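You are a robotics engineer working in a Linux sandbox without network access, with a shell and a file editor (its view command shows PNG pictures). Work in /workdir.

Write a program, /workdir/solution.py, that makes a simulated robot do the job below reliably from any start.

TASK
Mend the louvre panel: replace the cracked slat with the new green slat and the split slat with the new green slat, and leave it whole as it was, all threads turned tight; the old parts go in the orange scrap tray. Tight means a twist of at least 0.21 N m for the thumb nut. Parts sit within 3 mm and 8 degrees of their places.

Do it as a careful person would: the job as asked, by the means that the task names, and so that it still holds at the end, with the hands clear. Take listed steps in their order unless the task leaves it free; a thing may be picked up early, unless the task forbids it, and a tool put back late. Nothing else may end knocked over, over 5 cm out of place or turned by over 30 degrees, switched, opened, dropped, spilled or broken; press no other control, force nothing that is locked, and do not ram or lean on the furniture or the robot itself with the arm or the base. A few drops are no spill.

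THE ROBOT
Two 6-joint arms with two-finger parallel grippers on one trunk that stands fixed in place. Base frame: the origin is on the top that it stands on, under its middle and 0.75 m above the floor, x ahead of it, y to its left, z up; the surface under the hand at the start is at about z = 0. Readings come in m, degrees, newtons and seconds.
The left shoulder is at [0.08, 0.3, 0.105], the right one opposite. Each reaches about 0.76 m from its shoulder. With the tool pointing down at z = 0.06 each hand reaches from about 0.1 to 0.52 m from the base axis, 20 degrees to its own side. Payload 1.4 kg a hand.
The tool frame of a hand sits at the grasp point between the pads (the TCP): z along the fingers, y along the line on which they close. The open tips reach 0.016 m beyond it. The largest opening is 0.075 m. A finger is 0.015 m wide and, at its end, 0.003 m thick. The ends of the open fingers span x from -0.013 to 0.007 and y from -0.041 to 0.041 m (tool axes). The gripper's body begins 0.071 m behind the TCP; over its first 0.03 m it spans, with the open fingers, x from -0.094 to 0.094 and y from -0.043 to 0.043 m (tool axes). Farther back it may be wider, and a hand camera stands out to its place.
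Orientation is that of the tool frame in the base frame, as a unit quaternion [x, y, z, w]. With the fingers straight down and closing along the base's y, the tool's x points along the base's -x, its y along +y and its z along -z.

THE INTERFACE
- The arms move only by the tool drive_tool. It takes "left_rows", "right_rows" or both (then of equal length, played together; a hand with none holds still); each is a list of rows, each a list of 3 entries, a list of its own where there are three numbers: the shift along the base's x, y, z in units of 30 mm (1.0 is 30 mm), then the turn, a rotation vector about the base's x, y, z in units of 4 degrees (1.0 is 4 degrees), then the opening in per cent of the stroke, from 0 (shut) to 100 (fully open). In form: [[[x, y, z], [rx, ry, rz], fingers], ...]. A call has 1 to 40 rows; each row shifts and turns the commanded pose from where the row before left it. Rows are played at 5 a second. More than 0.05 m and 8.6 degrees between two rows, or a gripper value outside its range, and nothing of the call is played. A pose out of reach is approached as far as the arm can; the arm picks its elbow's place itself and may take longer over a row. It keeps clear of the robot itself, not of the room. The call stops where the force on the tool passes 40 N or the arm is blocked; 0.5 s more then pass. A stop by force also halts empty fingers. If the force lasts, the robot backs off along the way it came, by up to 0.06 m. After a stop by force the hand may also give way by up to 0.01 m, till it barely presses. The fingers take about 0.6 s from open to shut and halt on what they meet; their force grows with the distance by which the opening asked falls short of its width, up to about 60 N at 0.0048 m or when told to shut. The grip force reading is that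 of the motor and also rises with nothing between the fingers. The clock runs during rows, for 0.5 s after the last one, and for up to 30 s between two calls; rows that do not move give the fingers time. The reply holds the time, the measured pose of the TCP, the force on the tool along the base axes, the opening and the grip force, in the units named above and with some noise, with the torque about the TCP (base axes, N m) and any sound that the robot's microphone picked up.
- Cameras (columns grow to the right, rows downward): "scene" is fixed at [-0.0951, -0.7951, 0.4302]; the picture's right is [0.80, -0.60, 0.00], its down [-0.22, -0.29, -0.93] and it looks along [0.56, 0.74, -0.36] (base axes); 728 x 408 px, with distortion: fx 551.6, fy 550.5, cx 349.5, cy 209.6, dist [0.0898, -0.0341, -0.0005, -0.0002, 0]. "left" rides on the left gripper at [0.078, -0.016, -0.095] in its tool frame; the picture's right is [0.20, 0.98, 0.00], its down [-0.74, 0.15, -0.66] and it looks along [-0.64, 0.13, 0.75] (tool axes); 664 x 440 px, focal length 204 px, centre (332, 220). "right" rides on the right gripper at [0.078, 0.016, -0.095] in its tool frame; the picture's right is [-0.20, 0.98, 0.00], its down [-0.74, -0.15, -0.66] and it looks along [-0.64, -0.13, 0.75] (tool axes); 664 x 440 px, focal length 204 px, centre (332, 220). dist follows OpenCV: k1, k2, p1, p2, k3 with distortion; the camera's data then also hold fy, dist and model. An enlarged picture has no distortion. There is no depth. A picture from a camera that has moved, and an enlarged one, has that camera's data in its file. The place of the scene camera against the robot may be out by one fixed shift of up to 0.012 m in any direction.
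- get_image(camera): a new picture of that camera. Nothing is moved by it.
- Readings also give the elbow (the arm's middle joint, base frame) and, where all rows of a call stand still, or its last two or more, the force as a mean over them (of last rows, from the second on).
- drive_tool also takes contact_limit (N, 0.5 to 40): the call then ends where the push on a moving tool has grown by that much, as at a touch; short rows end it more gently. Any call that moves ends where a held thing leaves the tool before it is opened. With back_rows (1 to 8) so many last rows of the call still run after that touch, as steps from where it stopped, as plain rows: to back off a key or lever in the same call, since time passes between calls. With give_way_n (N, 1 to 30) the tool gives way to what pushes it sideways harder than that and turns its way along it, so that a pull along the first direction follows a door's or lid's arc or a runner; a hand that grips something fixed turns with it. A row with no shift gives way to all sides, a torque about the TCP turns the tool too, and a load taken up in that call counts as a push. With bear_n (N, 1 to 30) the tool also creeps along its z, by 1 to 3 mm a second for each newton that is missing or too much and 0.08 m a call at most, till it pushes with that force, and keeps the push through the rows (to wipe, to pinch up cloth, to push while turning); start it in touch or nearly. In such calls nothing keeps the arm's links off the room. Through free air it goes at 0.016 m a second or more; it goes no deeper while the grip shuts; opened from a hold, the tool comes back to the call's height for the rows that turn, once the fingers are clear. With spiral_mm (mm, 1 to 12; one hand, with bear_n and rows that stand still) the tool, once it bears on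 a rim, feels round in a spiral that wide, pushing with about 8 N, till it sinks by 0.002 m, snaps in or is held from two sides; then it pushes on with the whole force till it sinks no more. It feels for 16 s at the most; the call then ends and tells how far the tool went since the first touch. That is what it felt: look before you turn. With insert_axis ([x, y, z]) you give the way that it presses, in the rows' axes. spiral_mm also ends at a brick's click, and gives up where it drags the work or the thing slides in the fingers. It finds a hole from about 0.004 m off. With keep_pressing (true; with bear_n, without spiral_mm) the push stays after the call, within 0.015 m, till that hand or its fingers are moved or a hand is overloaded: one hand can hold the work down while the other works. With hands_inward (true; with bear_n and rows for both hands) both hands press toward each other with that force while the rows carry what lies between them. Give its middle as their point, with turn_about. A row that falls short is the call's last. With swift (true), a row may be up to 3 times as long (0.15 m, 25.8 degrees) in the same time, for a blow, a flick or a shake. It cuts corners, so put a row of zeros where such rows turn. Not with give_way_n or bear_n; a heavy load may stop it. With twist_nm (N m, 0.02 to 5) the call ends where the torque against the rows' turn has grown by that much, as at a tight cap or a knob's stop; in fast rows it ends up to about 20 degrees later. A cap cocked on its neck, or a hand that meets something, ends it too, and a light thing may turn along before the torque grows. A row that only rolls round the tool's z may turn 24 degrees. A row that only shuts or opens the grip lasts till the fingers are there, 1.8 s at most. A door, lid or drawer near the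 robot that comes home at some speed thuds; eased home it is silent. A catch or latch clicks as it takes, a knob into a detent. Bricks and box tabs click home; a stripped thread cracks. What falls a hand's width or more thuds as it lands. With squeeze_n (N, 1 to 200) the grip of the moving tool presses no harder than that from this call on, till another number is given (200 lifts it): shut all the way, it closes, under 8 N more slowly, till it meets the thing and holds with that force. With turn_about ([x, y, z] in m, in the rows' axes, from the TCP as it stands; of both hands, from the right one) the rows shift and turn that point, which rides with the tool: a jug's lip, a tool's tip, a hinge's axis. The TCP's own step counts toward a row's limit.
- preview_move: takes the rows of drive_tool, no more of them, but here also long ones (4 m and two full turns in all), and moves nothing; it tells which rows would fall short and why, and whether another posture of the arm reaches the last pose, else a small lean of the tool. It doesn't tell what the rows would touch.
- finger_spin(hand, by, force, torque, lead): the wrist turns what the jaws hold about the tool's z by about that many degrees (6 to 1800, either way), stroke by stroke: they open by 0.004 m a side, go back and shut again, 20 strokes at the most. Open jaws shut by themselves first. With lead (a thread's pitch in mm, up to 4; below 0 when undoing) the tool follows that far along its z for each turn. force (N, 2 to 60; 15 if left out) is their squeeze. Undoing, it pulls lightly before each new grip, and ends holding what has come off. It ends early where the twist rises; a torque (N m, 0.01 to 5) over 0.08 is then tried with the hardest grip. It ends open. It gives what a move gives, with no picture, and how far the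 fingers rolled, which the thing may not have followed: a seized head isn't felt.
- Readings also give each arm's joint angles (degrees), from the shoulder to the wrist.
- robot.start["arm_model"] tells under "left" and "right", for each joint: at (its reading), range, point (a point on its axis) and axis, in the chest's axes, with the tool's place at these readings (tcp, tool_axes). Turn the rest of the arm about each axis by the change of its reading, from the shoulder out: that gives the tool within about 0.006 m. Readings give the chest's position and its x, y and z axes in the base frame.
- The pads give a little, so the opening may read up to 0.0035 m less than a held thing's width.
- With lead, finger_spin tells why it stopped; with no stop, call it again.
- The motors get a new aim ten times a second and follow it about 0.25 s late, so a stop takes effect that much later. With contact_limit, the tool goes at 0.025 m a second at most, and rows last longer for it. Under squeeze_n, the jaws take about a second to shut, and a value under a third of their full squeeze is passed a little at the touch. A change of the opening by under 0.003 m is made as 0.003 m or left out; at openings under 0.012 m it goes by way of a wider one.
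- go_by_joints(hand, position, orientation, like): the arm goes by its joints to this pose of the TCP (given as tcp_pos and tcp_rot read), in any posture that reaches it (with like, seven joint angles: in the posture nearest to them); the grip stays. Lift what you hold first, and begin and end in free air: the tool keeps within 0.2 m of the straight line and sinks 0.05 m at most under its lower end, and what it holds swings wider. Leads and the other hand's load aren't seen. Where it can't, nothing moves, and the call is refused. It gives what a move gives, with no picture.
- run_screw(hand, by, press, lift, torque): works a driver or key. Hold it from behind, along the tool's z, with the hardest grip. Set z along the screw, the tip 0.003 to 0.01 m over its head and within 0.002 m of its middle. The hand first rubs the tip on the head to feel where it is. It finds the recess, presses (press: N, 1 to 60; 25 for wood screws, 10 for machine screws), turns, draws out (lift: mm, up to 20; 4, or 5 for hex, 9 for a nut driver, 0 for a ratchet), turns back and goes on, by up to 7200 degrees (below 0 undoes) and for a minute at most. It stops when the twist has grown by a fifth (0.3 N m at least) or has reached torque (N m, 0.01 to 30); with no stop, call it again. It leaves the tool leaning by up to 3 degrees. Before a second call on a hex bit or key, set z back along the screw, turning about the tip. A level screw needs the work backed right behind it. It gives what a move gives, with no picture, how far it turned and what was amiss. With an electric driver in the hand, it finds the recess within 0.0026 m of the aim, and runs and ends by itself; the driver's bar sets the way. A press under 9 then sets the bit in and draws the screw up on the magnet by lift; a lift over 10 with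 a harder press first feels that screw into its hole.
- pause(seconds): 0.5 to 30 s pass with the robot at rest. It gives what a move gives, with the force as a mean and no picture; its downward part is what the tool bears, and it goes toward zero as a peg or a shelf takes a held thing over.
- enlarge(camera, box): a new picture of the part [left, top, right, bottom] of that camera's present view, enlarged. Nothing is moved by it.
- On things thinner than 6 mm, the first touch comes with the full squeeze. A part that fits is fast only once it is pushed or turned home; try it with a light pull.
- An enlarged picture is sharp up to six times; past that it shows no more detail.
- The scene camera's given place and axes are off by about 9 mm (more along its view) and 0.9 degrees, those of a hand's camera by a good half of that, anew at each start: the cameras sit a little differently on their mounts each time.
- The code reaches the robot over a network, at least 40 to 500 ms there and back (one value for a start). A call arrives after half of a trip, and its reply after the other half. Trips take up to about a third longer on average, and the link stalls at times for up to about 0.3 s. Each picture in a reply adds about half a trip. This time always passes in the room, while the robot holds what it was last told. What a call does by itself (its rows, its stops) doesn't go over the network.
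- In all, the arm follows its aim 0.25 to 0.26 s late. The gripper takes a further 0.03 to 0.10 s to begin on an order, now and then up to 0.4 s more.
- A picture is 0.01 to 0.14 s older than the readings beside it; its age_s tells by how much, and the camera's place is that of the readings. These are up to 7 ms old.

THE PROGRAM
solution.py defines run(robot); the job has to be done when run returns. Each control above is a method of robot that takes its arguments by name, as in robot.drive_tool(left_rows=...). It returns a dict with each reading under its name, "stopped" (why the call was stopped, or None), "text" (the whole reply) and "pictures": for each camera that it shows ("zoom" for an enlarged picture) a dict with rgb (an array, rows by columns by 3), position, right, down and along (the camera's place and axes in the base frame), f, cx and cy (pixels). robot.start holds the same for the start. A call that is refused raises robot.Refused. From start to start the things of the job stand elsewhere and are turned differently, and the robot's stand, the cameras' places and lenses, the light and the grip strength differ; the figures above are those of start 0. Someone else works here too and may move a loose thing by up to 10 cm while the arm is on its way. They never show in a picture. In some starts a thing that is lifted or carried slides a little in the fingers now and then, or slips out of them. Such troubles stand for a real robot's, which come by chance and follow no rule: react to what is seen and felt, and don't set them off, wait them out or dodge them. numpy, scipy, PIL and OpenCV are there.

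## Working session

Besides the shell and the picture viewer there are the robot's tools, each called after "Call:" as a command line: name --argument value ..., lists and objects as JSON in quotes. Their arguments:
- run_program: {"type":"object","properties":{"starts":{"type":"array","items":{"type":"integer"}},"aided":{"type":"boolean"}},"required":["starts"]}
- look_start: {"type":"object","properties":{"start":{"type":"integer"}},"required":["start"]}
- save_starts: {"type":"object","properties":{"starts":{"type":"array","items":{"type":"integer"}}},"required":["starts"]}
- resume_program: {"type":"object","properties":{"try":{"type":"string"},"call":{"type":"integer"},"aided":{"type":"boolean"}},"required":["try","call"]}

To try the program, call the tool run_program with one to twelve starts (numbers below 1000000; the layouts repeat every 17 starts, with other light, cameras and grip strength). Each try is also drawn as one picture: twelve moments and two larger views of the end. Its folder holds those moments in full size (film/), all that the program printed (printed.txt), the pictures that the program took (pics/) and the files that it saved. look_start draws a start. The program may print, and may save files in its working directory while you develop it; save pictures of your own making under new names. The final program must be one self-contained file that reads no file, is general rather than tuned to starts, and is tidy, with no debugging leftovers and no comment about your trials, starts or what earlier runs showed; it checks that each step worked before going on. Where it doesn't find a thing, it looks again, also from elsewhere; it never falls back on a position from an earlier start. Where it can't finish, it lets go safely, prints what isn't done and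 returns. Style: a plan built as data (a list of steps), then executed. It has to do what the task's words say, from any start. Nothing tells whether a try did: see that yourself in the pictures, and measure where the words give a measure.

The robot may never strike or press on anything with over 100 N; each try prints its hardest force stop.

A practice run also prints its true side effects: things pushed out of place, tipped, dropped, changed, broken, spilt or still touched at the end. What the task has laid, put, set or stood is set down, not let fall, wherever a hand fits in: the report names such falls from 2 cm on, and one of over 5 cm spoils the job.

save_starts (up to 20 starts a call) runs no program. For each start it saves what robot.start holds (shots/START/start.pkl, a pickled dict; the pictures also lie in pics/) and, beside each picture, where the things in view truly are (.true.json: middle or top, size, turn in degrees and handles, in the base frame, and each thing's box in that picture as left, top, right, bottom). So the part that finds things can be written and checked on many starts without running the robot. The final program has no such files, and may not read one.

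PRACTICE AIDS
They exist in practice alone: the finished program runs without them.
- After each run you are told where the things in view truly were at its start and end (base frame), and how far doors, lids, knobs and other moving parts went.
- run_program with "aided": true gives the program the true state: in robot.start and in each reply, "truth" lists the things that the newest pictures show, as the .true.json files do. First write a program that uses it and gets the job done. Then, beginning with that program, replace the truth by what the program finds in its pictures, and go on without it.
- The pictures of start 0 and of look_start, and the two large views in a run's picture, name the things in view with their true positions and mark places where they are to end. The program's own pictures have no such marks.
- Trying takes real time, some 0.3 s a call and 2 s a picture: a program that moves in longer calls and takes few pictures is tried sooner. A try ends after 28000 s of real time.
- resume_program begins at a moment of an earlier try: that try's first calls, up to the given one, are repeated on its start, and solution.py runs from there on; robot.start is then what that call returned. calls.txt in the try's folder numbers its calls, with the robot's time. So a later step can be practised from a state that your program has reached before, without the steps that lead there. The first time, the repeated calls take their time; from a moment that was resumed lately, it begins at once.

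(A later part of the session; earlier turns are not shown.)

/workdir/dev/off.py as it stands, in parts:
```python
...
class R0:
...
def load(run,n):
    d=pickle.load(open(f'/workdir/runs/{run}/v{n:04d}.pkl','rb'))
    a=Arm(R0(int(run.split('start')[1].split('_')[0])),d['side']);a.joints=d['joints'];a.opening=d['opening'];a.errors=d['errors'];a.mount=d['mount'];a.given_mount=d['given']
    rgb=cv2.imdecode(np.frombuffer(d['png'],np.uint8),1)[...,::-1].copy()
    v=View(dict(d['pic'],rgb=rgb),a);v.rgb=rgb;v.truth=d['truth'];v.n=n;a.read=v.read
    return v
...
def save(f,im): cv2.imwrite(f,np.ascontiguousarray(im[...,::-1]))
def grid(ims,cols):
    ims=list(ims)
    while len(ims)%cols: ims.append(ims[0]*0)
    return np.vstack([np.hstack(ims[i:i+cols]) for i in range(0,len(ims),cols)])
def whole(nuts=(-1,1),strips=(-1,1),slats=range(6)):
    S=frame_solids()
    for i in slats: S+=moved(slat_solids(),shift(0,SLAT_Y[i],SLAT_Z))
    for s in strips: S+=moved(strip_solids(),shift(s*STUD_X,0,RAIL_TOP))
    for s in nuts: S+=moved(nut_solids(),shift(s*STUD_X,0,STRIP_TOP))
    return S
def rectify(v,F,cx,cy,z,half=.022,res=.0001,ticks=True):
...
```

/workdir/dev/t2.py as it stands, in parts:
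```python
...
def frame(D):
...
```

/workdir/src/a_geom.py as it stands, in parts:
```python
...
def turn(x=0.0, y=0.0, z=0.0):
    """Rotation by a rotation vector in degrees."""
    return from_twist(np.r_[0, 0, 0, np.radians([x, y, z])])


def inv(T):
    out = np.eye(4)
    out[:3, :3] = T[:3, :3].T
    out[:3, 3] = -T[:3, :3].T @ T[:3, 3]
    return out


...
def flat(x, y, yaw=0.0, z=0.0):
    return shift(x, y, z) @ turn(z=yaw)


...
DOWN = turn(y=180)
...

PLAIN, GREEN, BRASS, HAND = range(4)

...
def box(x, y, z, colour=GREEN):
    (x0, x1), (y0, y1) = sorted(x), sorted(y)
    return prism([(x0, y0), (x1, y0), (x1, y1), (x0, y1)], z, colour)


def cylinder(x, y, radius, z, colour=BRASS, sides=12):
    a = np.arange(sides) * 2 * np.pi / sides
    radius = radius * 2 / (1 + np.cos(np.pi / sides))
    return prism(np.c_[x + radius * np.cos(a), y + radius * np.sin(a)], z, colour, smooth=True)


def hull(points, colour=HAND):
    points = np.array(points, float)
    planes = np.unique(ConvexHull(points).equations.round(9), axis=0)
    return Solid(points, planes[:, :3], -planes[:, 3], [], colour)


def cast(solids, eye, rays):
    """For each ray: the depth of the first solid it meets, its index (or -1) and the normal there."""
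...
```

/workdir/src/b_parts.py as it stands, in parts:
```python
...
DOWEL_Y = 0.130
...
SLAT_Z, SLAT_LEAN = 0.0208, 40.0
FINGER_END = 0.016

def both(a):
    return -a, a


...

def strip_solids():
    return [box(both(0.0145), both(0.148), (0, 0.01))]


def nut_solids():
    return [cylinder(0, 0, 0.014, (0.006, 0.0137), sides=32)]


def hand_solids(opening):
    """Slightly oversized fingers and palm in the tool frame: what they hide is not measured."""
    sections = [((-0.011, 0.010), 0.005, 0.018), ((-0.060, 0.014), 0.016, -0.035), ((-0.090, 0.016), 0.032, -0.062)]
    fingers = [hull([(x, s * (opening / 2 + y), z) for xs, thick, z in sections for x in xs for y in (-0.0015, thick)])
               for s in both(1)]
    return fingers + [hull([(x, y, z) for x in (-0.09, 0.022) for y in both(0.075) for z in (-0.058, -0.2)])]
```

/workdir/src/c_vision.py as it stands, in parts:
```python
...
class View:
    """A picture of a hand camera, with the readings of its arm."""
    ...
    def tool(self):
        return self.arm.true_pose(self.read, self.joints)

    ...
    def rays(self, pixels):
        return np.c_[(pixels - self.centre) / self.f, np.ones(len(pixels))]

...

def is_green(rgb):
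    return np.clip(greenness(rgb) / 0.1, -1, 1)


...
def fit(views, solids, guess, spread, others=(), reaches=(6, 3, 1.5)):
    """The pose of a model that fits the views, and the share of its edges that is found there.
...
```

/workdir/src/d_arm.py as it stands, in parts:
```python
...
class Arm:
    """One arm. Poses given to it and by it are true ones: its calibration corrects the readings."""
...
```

```bash
cd /workdir && ls runs/010_start0/v01[4-6]*.pkl | tr '\n' ' '; python3 - <<'EOF'
exec(open('/workdir/dev/off.py').read())
ims=[]
v=load('008_start5',100); ims.append(rectify(v,flat(.170,-.0205),0,0,.0165))
v=load('008_start5',90); T=v.tool; ims.append(rectify(v,T@inv(DOWN),0,0,-.008))
v=load('008_start5',104); F,q=fit([v],whole((1,)),flat(.324,-.175,-10),(5,5,5,2,2,2)); ims.append(rectify(load('008_start5',105),F,-.09,0,.037))
v=load('010_start0',155); ims.append(rectify(v,v.tool@inv(DOWN)@turn(z=-90),0,0.012,-.009))
save('tmp/a.png',grid(ims,4))
save('tmp/b.png',grid([load('010_start0',n).rgb for n in (149,150,154,155,156,167)],3))
EOF
```

```text
runs/010_start0/v0144.pkl runs/010_start0/v0149.pkl runs/010_start0/v0150.pkl runs/010_start0/v0153.pkl runs/010_start0/v0155.pkl runs/010_start0/v0156.pkl runs/010_start0/v0157.pkl runs/010_start0/v0162.pkl runs/010_start0/v0168.pkl Traceback (most recent call last):
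  File "<stdin>", line 8, in <module>
  File "<string>", line 9, in load
FileNotFoundError: [Errno 2] No such file or directory: '/workdir/runs/010_start0/v0154.pkl'
```

View /workdir/tmp/a.png

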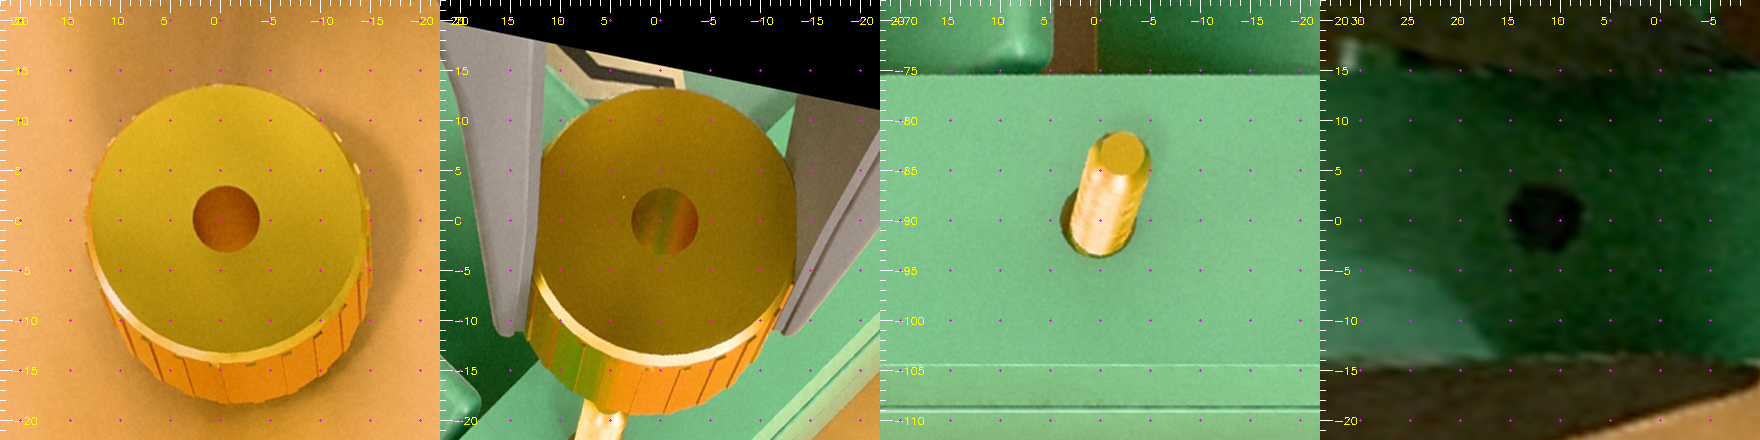

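```bash
cd /workdir && python3 - <<'EOF'
exec(open('/workdir/dev/off.py').read())
save('tmp/b.png',grid([load('010_start0',n).rgb for n in (149,150,155,156,157,168)],3))
EOF
```

```text
(no output)
```

View /workdir/tmp/b.png

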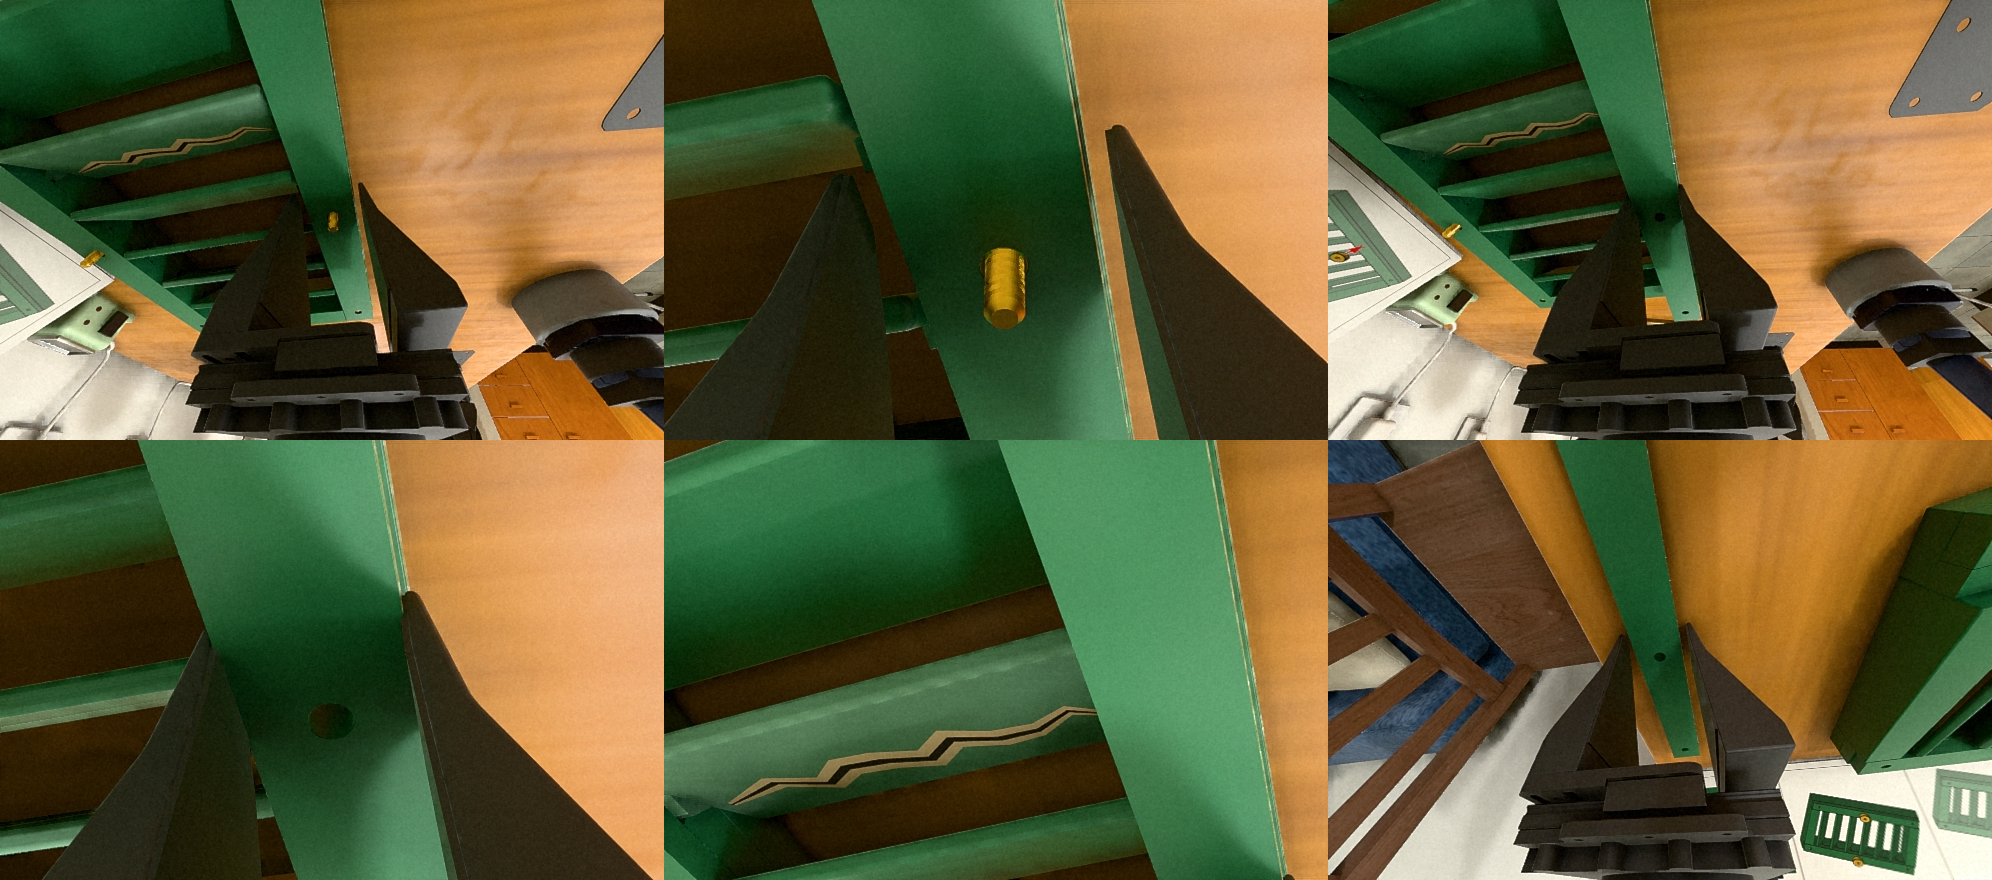

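```bash
cd /workdir && cat > dev/t7.py <<'EOF'
exec(open('/workdir/dev/off.py').read())
def hs(opening):
    sections = [((-0.006, 0.0085), 0.0035, 0.0168), ((-0.020, 0.0095), 0.008, -0.003), ((-0.050, 0.012), 0.016, -0.033), ((-0.078, 0.014), 0.030, -0.062)]
    fingers = [hull([(x, s * (opening / 2 + y), z) for xs, thick, z in sections for x in xs for y in (-0.0008, thick)]) for s in both(1)]
    return fingers + [hull([(x, y, z) for x in (-0.09, 0.022) for y in both(0.06) for z in (-0.060, -0.2)])]
ims=[]
for run,n in (('010_start0',168),('010_start0',240),('010_start1',134),('010_start10',155-5)):
    v=load(run,n); im=cv2.resize(np.uint8(np.clip((v.rgb/255.)**.6*255,0,255)),None,fx=1.5,fy=1.5)
    u,w=np.meshgrid(np.arange(996),np.arange(660)); px=np.c_[u.ravel()+.5,w.ravel()+.5]/1.5
    C=v.arm.mount
    for H,col in ((hand_solids(v.opening),(255,0,255)),(hs(v.opening),(0,255,255))):
        m=(cast(H,C[:3,3],v.rays(px)@C[:3,:3].T)[1]>=0).reshape(660,996).astype(np.uint8)
        cv2.drawContours(im,cv2.findContours(m,cv2.RETR_LIST,cv2.CHAIN_APPROX_NONE)[0],-1,col,1)
    ims.append(im[200:,200:800])
save('tmp/a.png',grid(ims,2))
EOF
python3 dev/t7.py
```

```text
(no output)
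```

View /workdir/tmp/a.png

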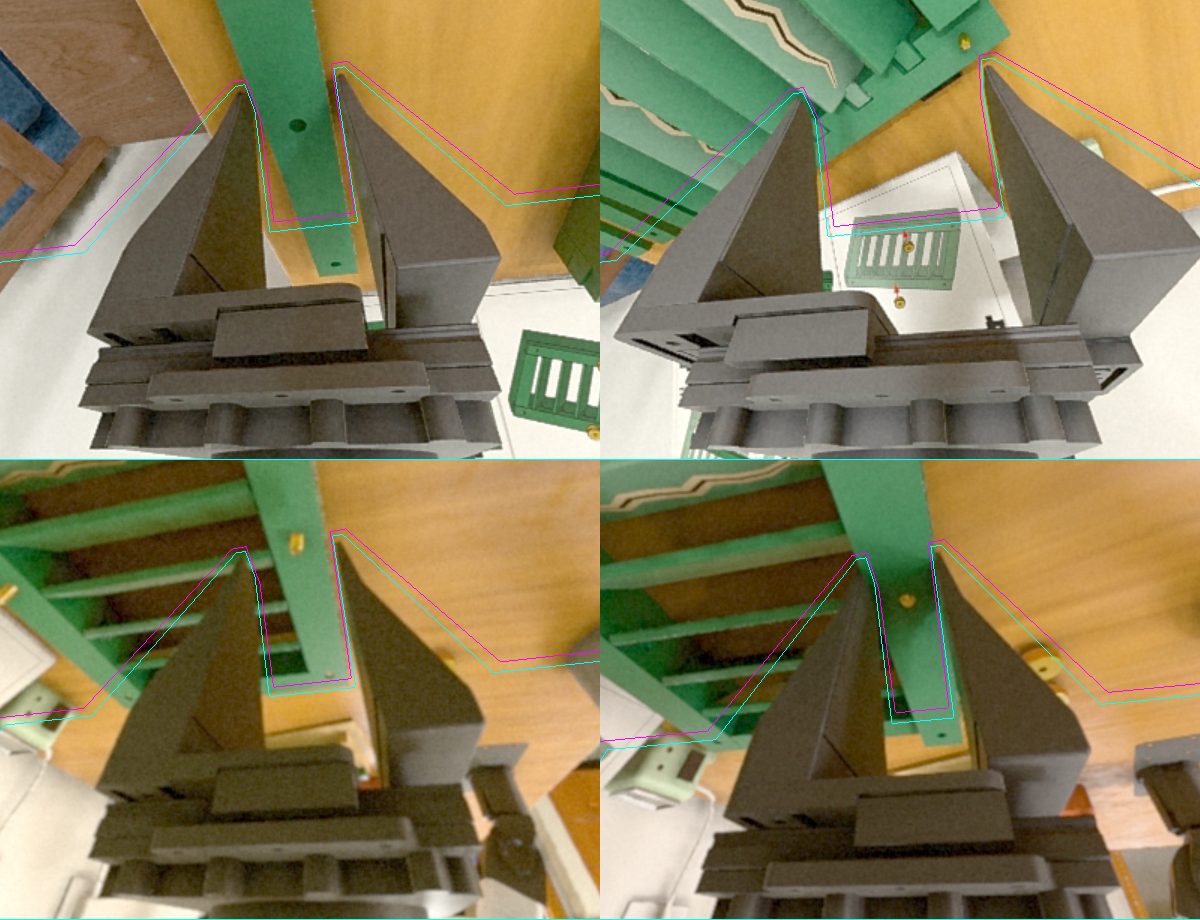

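```bash
cd /workdir && python3 - <<'EOF'
s=open('dev/t7.py').read()
a=s.index("    sections"); b=s.index("ims=[]")
s=s[:a]+'''    sections = [((-0.006, 0.0085), 0.0035, 0.0168), ((-0.020, 0.009), 0.0065, -0.003), ((-0.050, 0.009), 0.014, -0.04), ((-0.078, 0.009), 0.022, -0.066),((-0.078, 0.009), 0.022, -0.08)]
    fingers = [hull([(x, s * (opening / 2 + y), z) for xs, thick, z in sections for x in xs for y in (-0.0008, thick)]) for s in both(1)]
    return fingers + [hull([(x, y, z) for x in (-0.094, 0.009) for y in both(0.045) for z in (-0.069, -0.2)])]
'''+s[b:]
open('dev/t7.py','w').write(s)
EOF
python3 dev/t7.py
```

```text
(no output)
```

View /workdir/tmp/a.png

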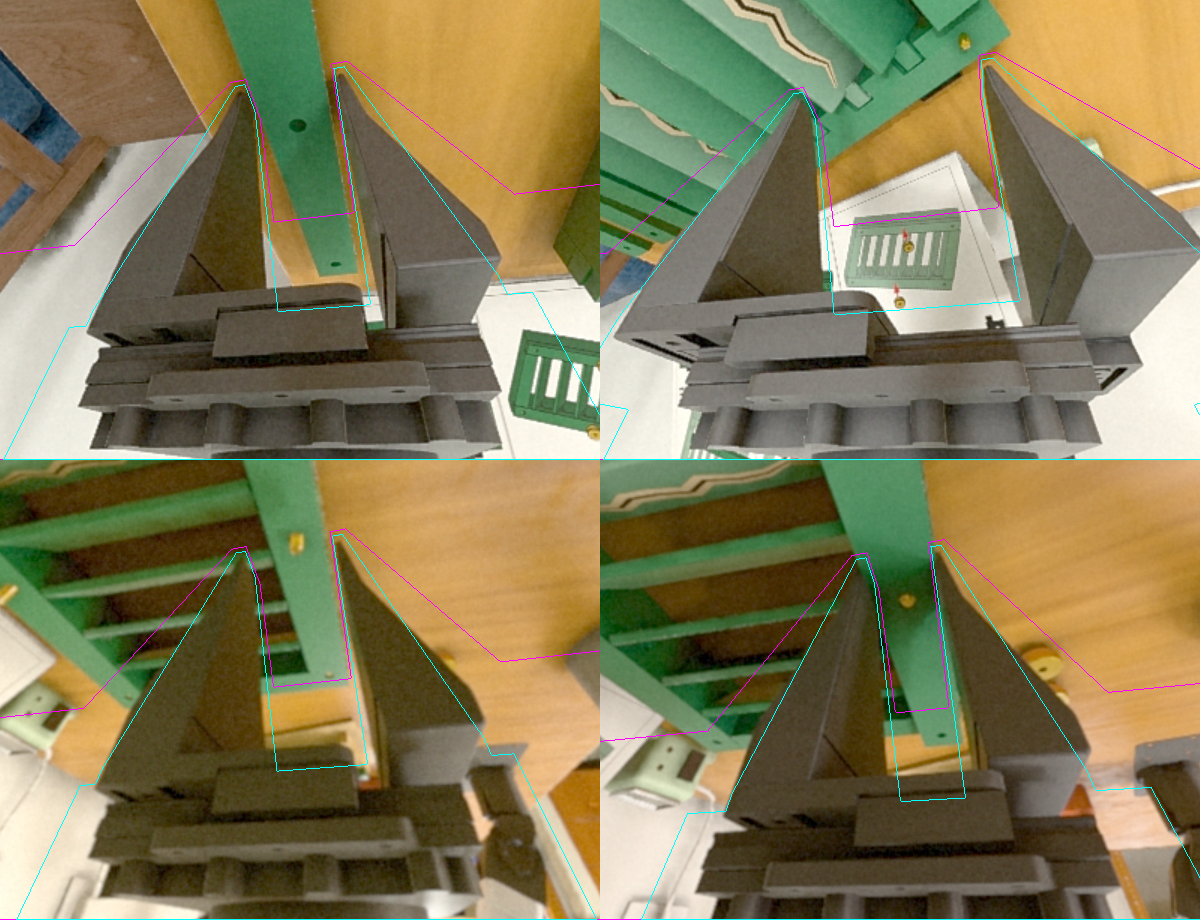

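```bash
cd /workdir && python3 - <<'EOF'
s=open('src/b_parts.py').read()
a=s.index("def strip_solids")
s=s[:a]+'''def strip_solids():
    holes = [cylinder(0, y, 0.0037, (0.009, 0.01001), HOLE) for y in (-DOWEL_Y, 0, DOWEL_Y)]
    return [box(both(0.0145), both(0.148), (0, 0.01))] + holes


def nut_solids():
    return [cylinder(0, 0, 0.0138, (0.006, 0.0131), sides=24), cylinder(0, 0, 0.0132, (0.013, 0.014), LID, sides=24),
            cylinder(0, 0, 0.00335, (0.013, 0.01401), HOLE)]


def tray_solids():
    walls = [box((s * 0.112, s * 0.115), both(0.075), (0, 0.03), RED) for s in both(1)]
    walls += [box(both(0.115), (s * 0.072, s * 0.075), (0, 0.03), RED) for s in both(1)]
    return walls + [box(both(0.114), both(0.074), (0, TRAY_FLOOR), RED)]


def hand_solids(opening):
    """Slightly oversized fingers and palm in the tool frame."""
    sections = [((-0.011, 0.0085), 0.0035, 0.0168), ((-0.085, 0.010), 0.0235, -0.060), ((-0.085, 0.010), 0.0235, -0.08)]
    fingers = [hull([(x, s * (opening / 2 + y), z) for xs, thick, z in sections for x in xs for y in (-0.0008, thick)])
               for s in both(1)]
    return fingers + [hull([(x, y, z) for x in (-0.094, 0.011) for y in both(0.045) for z in (-0.065, -0.2)])]

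'''
s=s.replace("FINGER_END = 0.016","TRAY_FLOOR = 0.004\nFINGER_END = 0.016")
open('src/b_parts.py','w').write(s)
s=open('src/a_geom.py').read()
s=s.replace("PLAIN, GREEN, BRASS, HAND = range(4)","PLAIN, GREEN, RED, BRASS, LID, HOLE, HAND = range(7)")
open('src/a_geom.py','w').write(s)
s=open('src/c_vision.py').read()
s=s.replace('''def is_green(rgb):''','''def hue(rgb):
    red, green, blue = np.moveaxis(rgb, -1, 0)
    return np.degrees(np.arctan2(np.sqrt(3) * (green - blue), 2 * red - green - blue))


def is_green(rgb):''')
open('src/c_vision.py','w').write(s)
EOF
python3 - <<'EOF'
exec(open('/workdir/dev/off.py').read())
ims=[]
def hm(img,h0):
    h=hue(img)-h0
    return cv2.applyColorMap(np.uint8(np.clip(128+h*5,0,255)),cv2.COLORMAP_TURBO)[...,::-1]
for run,n in (('010_start1',179),('008_start5',99),('010_start10',175)):
    v=load(run,n); h=hue(v.image); h0=np.median(h[(h>15)&(h<50)&(v.image[...,0]>1.8*v.image[...,2])]); print(h0); ims.append(np.vstack([v.rgb,hm(v.image,h0)]))
for k in (0,3,7):
    a=Arm(R0(k),'left'); p=R0(k).start['pictures']['left']; v=View(p,a); h=hue(v.image); h0=np.median(h[(h>15)&(h<50)&(v.image[...,0]>1.8*v.image[...,2])]); print(h0); ims.append(np.vstack([p['rgb'],hm(v.image,h0)]))
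save('tmp/a.png',cv2.resize(grid(ims,3),None,fx=.8,fy=.8,interpolation=cv2.INTER_AREA))
EOF
```

```text
33.826020522150515
31.109454573804335
33.38212140360963
33.174132847566455
32.823968419353655
34.85942215566487
```

View /workdir/tmp/a.png

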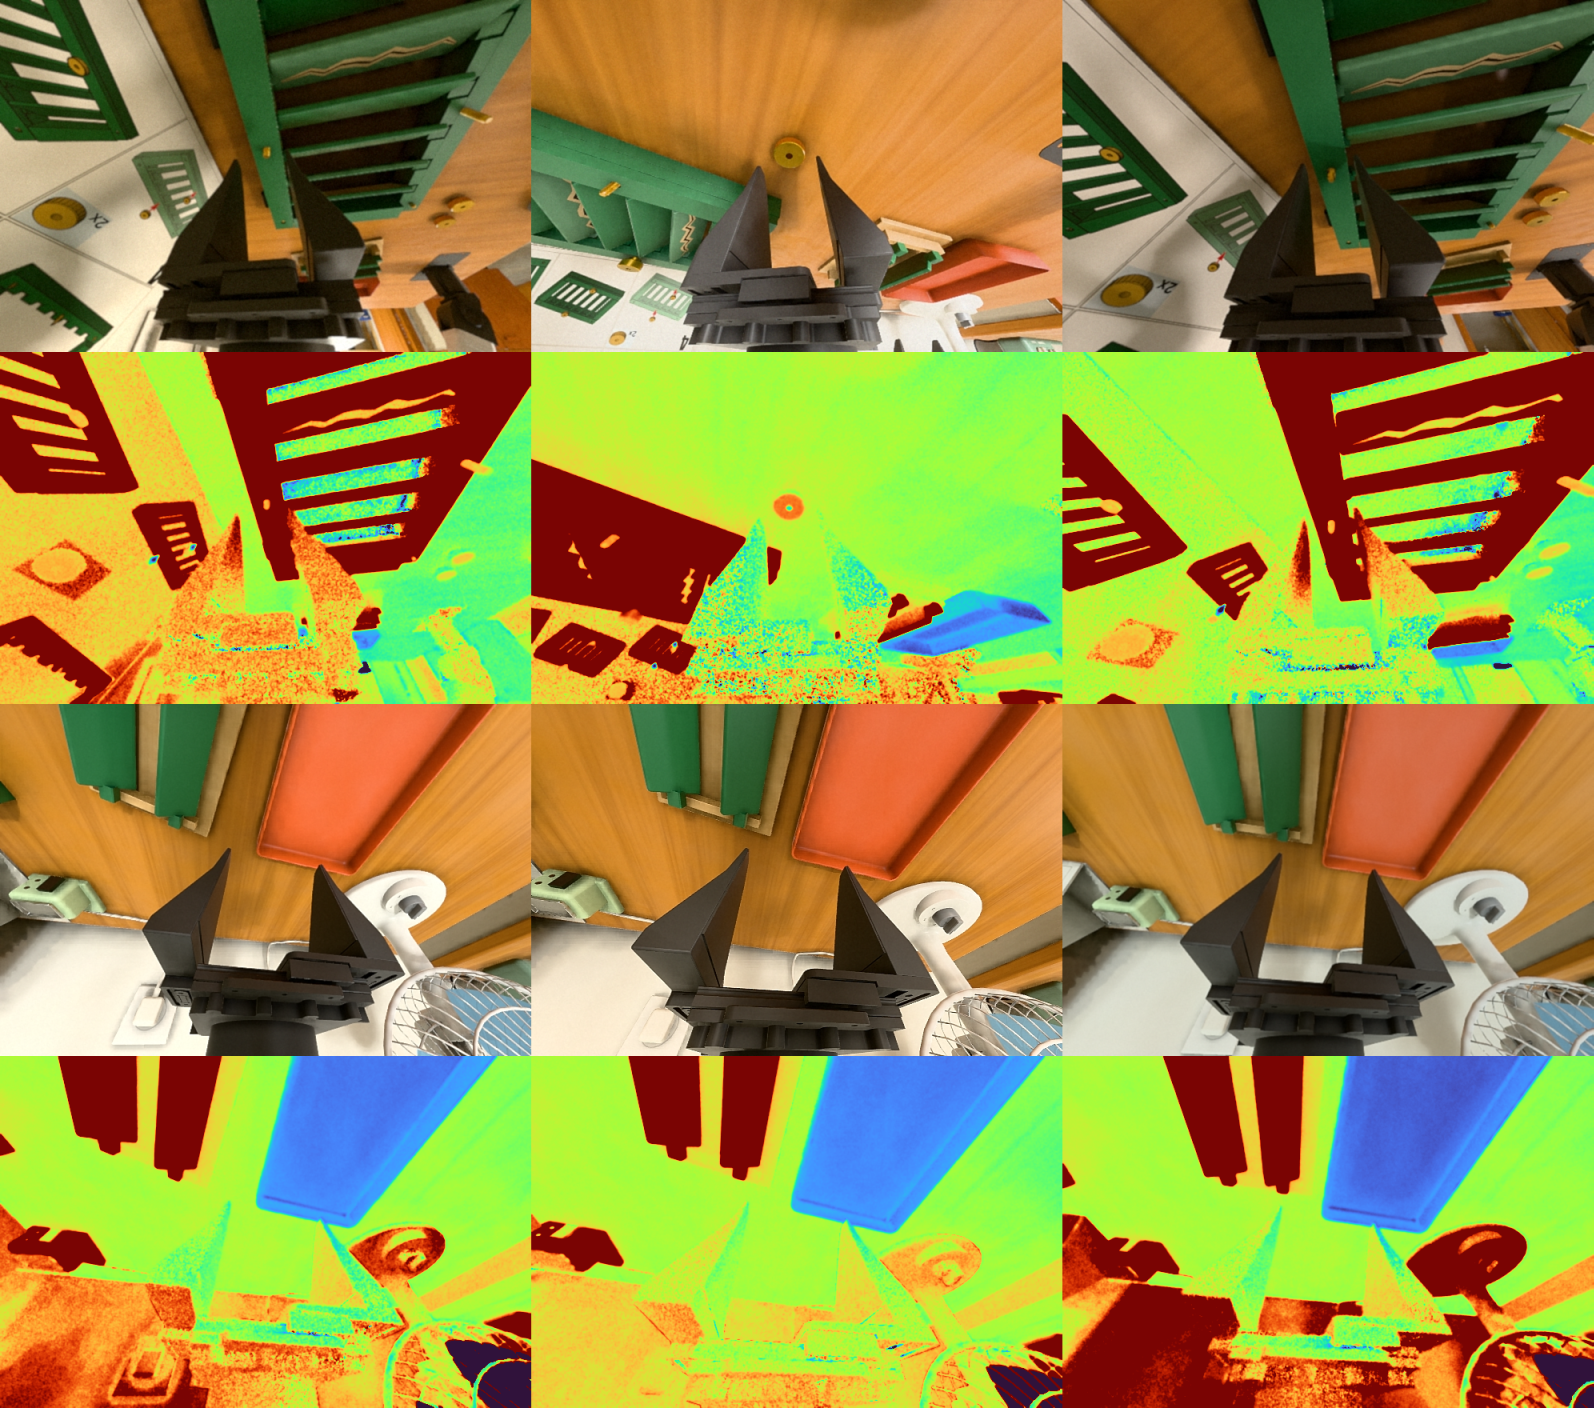

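```bash
cd /workdir; ls -la . src dev runs; wc -l src/*.py dev/*.py; cat src/a_geom.py src/b_parts.py
```

```text
.:
total 92
drwxr-xr-x  9 agent agent  4096 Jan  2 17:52 .
drwxr-xr-x 22 root  root   4096 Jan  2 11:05 ..
drwxr-xr-x  2 agent agent  4096 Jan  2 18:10 dev
-rw-r--r--  1 agent agent  2448 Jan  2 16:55 kin.py
-rw-r--r--  1 agent agent   633 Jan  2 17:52 mk.py
drwxr-xr-x  2 agent agent  4096 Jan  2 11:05 pics
drwxr-xr-x 14 agent agent  4096 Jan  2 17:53 runs
drwxr-xr-x 19 agent agent  4096 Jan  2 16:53 shots
-rw-r--r--  1 agent agent 39982 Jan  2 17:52 solution.py
drwxr-xr-x  2 agent agent  4096 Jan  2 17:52 src
drwxr-xr-x  3 agent agent  4096 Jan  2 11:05 start0
-rw-r--r--  1 agent agent   748 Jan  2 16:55 tile.py
drwxr-xr-x  2 agent agent  4096 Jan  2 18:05 tmp
-rw-r--r--  1 agent agent  1020 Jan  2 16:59 topview.py

dev:
total 84
drwxr-xr-x 2 agent agent 4096 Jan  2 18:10 .
drwxr-xr-x 9 agent agent 4096 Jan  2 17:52 ..
-rw-r--r-- 1 agent agent 2352 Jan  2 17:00 base.py
-rw-r--r-- 1 agent agent 1145 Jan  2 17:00 e1.py
-rw-r--r-- 1 agent agent 3322 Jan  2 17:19 e2.py
-rw-r--r-- 1 agent agent 3378 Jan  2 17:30 e3.py
-rw-r--r-- 1 agent agent 3401 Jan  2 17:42 e4.py
-rw-r--r-- 1 agent agent 5944 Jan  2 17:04 fit.py
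-rw-r--r-- 1 agent agent 4350 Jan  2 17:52 hooks.py
-rw-r--r-- 1 agent agent 2913 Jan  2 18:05 off.py
-rw-r--r-- 1 agent agent 1027 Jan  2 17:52 run.py
-rw-r--r-- 1 agent agent  731 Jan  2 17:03 t1.py
-rw-r--r-- 1 agent agent 2699 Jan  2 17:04 t2.py
-rw-r--r-- 1 agent agent 1859 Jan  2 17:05 t3.py
-rw-r--r-- 1 agent agent 1162 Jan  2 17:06 t4.py
-rw-r--r-- 1 agent agent  336 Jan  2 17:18 t5.py
-rw-r--r-- 1 agent agent 3286 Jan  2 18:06 t6.py
-rw-r--r-- 1 agent agent 1139 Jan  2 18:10 t7.py
-rw-r--r-- 1 agent agent 3859 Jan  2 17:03 vis.py

runs:
total 56
drwxr-xr-x 14 agent agent 4096 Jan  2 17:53 .
drwxr-xr-x  9 agent agent 4096 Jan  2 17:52 ..
drwxr-xr-x  4 agent agent 4096 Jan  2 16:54 002_start5
drwxr-xr-x  4 agent agent 4096 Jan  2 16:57 003_start5
drwxr-xr-x  4 agent agent 4096 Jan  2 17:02 004_start0
drwxr-xr-x  4 agent agent 4096 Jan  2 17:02 004_start5
drwxr-xr-x  4 agent agent 4096 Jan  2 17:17 005_start5
drwxr-xr-x  4 agent agent 4096 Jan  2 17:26 006_start5
drwxr-xr-x  4 agent agent 4096 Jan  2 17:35 007_start5
drwxr-xr-x  4 agent agent 4096 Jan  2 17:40 008_start5
drwxr-xr-x  4 agent agent 4096 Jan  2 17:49 009_start5
drwxr-xr-x  4 agent agent 4096 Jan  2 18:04 010_start0
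drwxr-xr-x  4 agent agent 4096 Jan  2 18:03 010_start1
drwxr-xr-x  4 agent agent 4096 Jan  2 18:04 010_start10

src:
total 60
drwxr-xr-x 2 agent agent  4096 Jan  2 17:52 .
drwxr-xr-x 9 agent agent  4096 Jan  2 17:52 ..
-rw-r--r-- 1 agent agent  4620 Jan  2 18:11 a_geom.py
-rw-r--r-- 1 agent agent  2599 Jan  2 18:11 b_parts.py
-rw-r--r-- 1 agent agent 10463 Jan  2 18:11 c_vision.py
-rw-r--r-- 1 agent agent  9715 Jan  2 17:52 d_arm.py
-rw-r--r-- 1 agent agent  8372 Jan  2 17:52 e_job.py
-rw-r--r-- 1 agent agent   313 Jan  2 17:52 f_plan.py
  155 src/a_geom.py
   59 src/b_parts.py
  202 src/c_vision.py
  220 src/d_arm.py
  167 src/e_job.py
   10 src/f_plan.py
   44 dev/base.py
   15 dev/e1.py
   54 dev/e2.py
   41 dev/e3.py
   40 dev/e4.py
  114 dev/fit.py
   66 dev/hooks.py
   51 dev/off.py
   15 dev/run.py
   17 dev/t1.py
   49 dev/t2.py
   34 dev/t3.py
   23 dev/t4.py
    6 dev/t5.py
   54 dev/t6.py
   15 dev/t7.py
   78 dev/vis.py
 1529 total
import copy

import cv2
import numpy as np
from scipy.optimize import least_squares
from scipy.spatial import ConvexHull
from scipy.spatial.transform import Rotation

MM = 0.001


class Failed(Exception):
    """A step could not be done."""


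# ---------------------------------------------------------------- rigid motions (4 x 4 matrices)

def from_twist(v):
    T = np.eye(4)
    T[:3, :3] = Rotation.from_rotvec(np.array(v[3:], float)).as_matrix()
    T[:3, 3] = v[:3]
    return T


def to_twist(T):
    return np.r_[T[:3, 3], Rotation.from_matrix(T[:3, :3]).as_rotvec()]


def shift(x=0.0, y=0.0, z=0.0):
    return from_twist([x, y, z, 0, 0, 0])


def turn(x=0.0, y=0.0, z=0.0):
    """Rotation by a rotation vector in degrees."""
    return from_twist(np.r_[0, 0, 0, np.radians([x, y, z])])


def inv(T):
    out = np.eye(4)
    out[:3, :3] = T[:3, :3].T
    out[:3, 3] = -T[:3, :3].T @ T[:3, 3]
    return out


def apply(T, points):
    return np.asarray(points, float) @ T[:3, :3].T + T[:3, 3]


def gap(A, B):
    """Shift and rotation vector, along the base axes, that lead from pose A to pose B."""
    return np.r_[B[:3, 3] - A[:3, 3], Rotation.from_matrix(B[:3, :3] @ A[:3, :3].T).as_rotvec()]


def distance(A, B, lever=0.12):
    """The larger of the shift between two poses and what their turn does at the end of a lever."""
    step = gap(A, B)
    return max(np.linalg.norm(step[:3]), lever * np.linalg.norm(step[3:]))


def heading(T):
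    return np.degrees(np.arctan2(T[1, 0], T[0, 0]))


def tilt(T):
    return np.degrees(np.arccos(np.clip(T[2, 2], -1, 1)))


def flat(x, y, yaw=0.0, z=0.0):
    return shift(x, y, z) @ turn(z=yaw)


def level(T, z=0.0):
    return flat(T[0, 3], T[1, 3], heading(T), z)


def at_height(T, z):
    return shift(z=z - T[2, 3]) @ T


DOWN = turn(y=180)


# ---------------------------------------------------------------- convex solids

PLAIN, GREEN, RED, BRASS, LID, HOLE, HAND = range(7)


class Solid:
    """A convex solid: corners, face planes, and edges as (corner, corner, face, face, smooth)."""

    def __init__(self, corners, normals, offsets, edges, colour):
        self.corners, self.normals, self.offsets = corners, normals, offsets
        self.edges, self.colour = edges, colour

    def moved(self, T):
        out = copy.copy(self)
        out.corners = apply(T, self.corners)
        out.normals = self.normals @ T[:3, :3].T
        out.offsets = self.offsets + out.normals @ T[:3, 3]
        return out


def moved(solids, T):
    return [s.moved(T) for s in solids]


def prism(outline, z, colour, smooth=False):
    """An anticlockwise outline drawn out between the heights z."""
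    outline = np.array(outline, float)
    n = len(outline)
    corners = np.vstack([np.c_[outline, np.full(n, h)] for h in sorted(z)])
    along = np.roll(outline, -1, 0) - outline
    sides = np.c_[along[:, 1], -along[:, 0], np.zeros(n)] / np.linalg.norm(along, axis=1)[:, None]
    normals = np.vstack([sides, [0, 0, -1], [0, 0, 1]])
    offsets = (normals * corners[[*range(n), 0, n]]).sum(1)
    edges = []
    for i in range(n):
        j = (i + 1) % n
        edges += [(i, j, i, n, False), (n + i, n + j, i, n + 1, False), (j, n + j, i, j, smooth)]
    return Solid(corners, normals, offsets, edges, colour)


def box(x, y, z, colour=GREEN):
    (x0, x1), (y0, y1) = sorted(x), sorted(y)
    return prism([(x0, y0), (x1, y0), (x1, y1), (x0, y1)], z, colour)


def cylinder(x, y, radius, z, colour=BRASS, sides=12):
    a = np.arange(sides) * 2 * np.pi / sides
    radius = radius * 2 / (1 + np.cos(np.pi / sides))
    return prism(np.c_[x + radius * np.cos(a), y + radius * np.sin(a)], z, colour, smooth=True)


def hull(points, colour=HAND):
    points = np.array(points, float)
    planes = np.unique(ConvexHull(points).equations.round(9), axis=0)
    return Solid(points, planes[:, :3], -planes[:, 3], [], colour)


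def cast(solids, eye, rays):
    """For each ray: the depth of the first solid it meets, its index (or -1) and the normal there."""
    depth = np.full(len(rays), 9.0)
    index = np.full(len(rays), -1)
    normal = np.zeros((len(rays), 3))
    for k, solid in enumerate(solids):
        slope = rays @ solid.normals.T
        slope[np.abs(slope) < 1e-12] = 1e-12
        t = (solid.offsets - solid.normals @ eye) / slope
        entries = np.where(slope < 0, t, -1)
        enter, leave = entries.max(1), np.where(slope > 0, t, 9).min(1)
        hit = (0 < enter) & (enter < leave) & (enter < depth)
        depth[hit], index[hit], normal[hit] = enter[hit], k, solid.normals[entries[hit].argmax(1)]
    return depth, index, normal


# ---------------------------------------------------------------- the parts
# Frame axes: x along the slats, y along the strips, z up from the table, origin between the studs.

STUD_X, STUD_TOP = 0.090, 0.049
RAIL_TOP, STRIP_TOP = 0.027, 0.037
DOWEL_Y = 0.130
SLAT_Y = [0.04 * (i - 2.5) for i in range(6)]
SLAT_Z, SLAT_LEAN = 0.0208, 40.0
TRAY_FLOOR = 0.004
FINGER_END = 0.016


def both(a):
    return -a, a


def frame_solids():
    notches = [-0.15] + [y + side for y in SLAT_Y for side in both(0.0077)] + [0.15]
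    solids = []
    for s in both(1):
        solids += [box((s * 0.0872, s * 0.105), both(0.15), (0, RAIL_TOP)),
                   box((s * 0.075, s * 0.0873), both(0.15), (0, 0.015)),
                   box(both(0.0748), (s * 0.124, s * 0.15), (0, 0.0366)),
                   cylinder(s * STUD_X, 0, 0.003, (RAIL_TOP, STUD_TOP - MM))]
        solids += [box((s * 0.075, s * 0.0873), tooth, (0.014, RAIL_TOP)) for tooth in zip(notches[::2], notches[1::2])]
        solids += [cylinder(s * STUD_X, y, 0.0028, (RAIL_TOP, 0.0342)) for y in both(DOWEL_Y)]
    return solids


def slat_solids():
    half = [(0.0217, 0.0016), (0.0213, 0.0025), (0.0204, 0.0029), (-0.0204, 0.0029), (-0.0213, 0.0025), (-0.0217, 0.0016)]
    plate = prism(np.r_[half, np.negative(half)], both(0.0733), GREEN, smooth=True)
    tenons = [box((s * 0.071, s * 0.086), both(0.0053), both(0.0053)) for s in both(1)]
    return [plate.moved(turn(x=SLAT_LEAN) @ turn(y=90))] + tenons


def strip_solids():
    holes = [cylinder(0, y, 0.0037, (0.009, 0.01001), HOLE) for y in (-DOWEL_Y, 0, DOWEL_Y)]
    return [box(both(0.0145), both(0.148), (0, 0.01))] + holes


def nut_solids():
    return [cylinder(0, 0, 0.0138, (0.006, 0.0131), sides=24), cylinder(0, 0, 0.0132, (0.013, 0.014), LID, sides=24),
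            cylinder(0, 0, 0.00335, (0.013, 0.01401), HOLE)]


def tray_solids():
    walls = [box((s * 0.112, s * 0.115), both(0.075), (0, 0.03), RED) for s in both(1)]
    walls += [box(both(0.115), (s * 0.072, s * 0.075), (0, 0.03), RED) for s in both(1)]
    return walls + [box(both(0.114), both(0.074), (0, TRAY_FLOOR), RED)]


def hand_solids(opening):
    """Slightly oversized fingers and palm in the tool frame."""
    sections = [((-0.011, 0.0085), 0.0035, 0.0168), ((-0.085, 0.010), 0.0235, -0.060), ((-0.085, 0.010), 0.0235, -0.08)]
    fingers = [hull([(x, s * (opening / 2 + y), z) for xs, thick, z in sections for x in xs for y in (-0.0008, thick)])
               for s in both(1)]
    return fingers + [hull([(x, y, z) for x in (-0.094, 0.011) for y in both(0.045) for z in (-0.065, -0.2)])]
```

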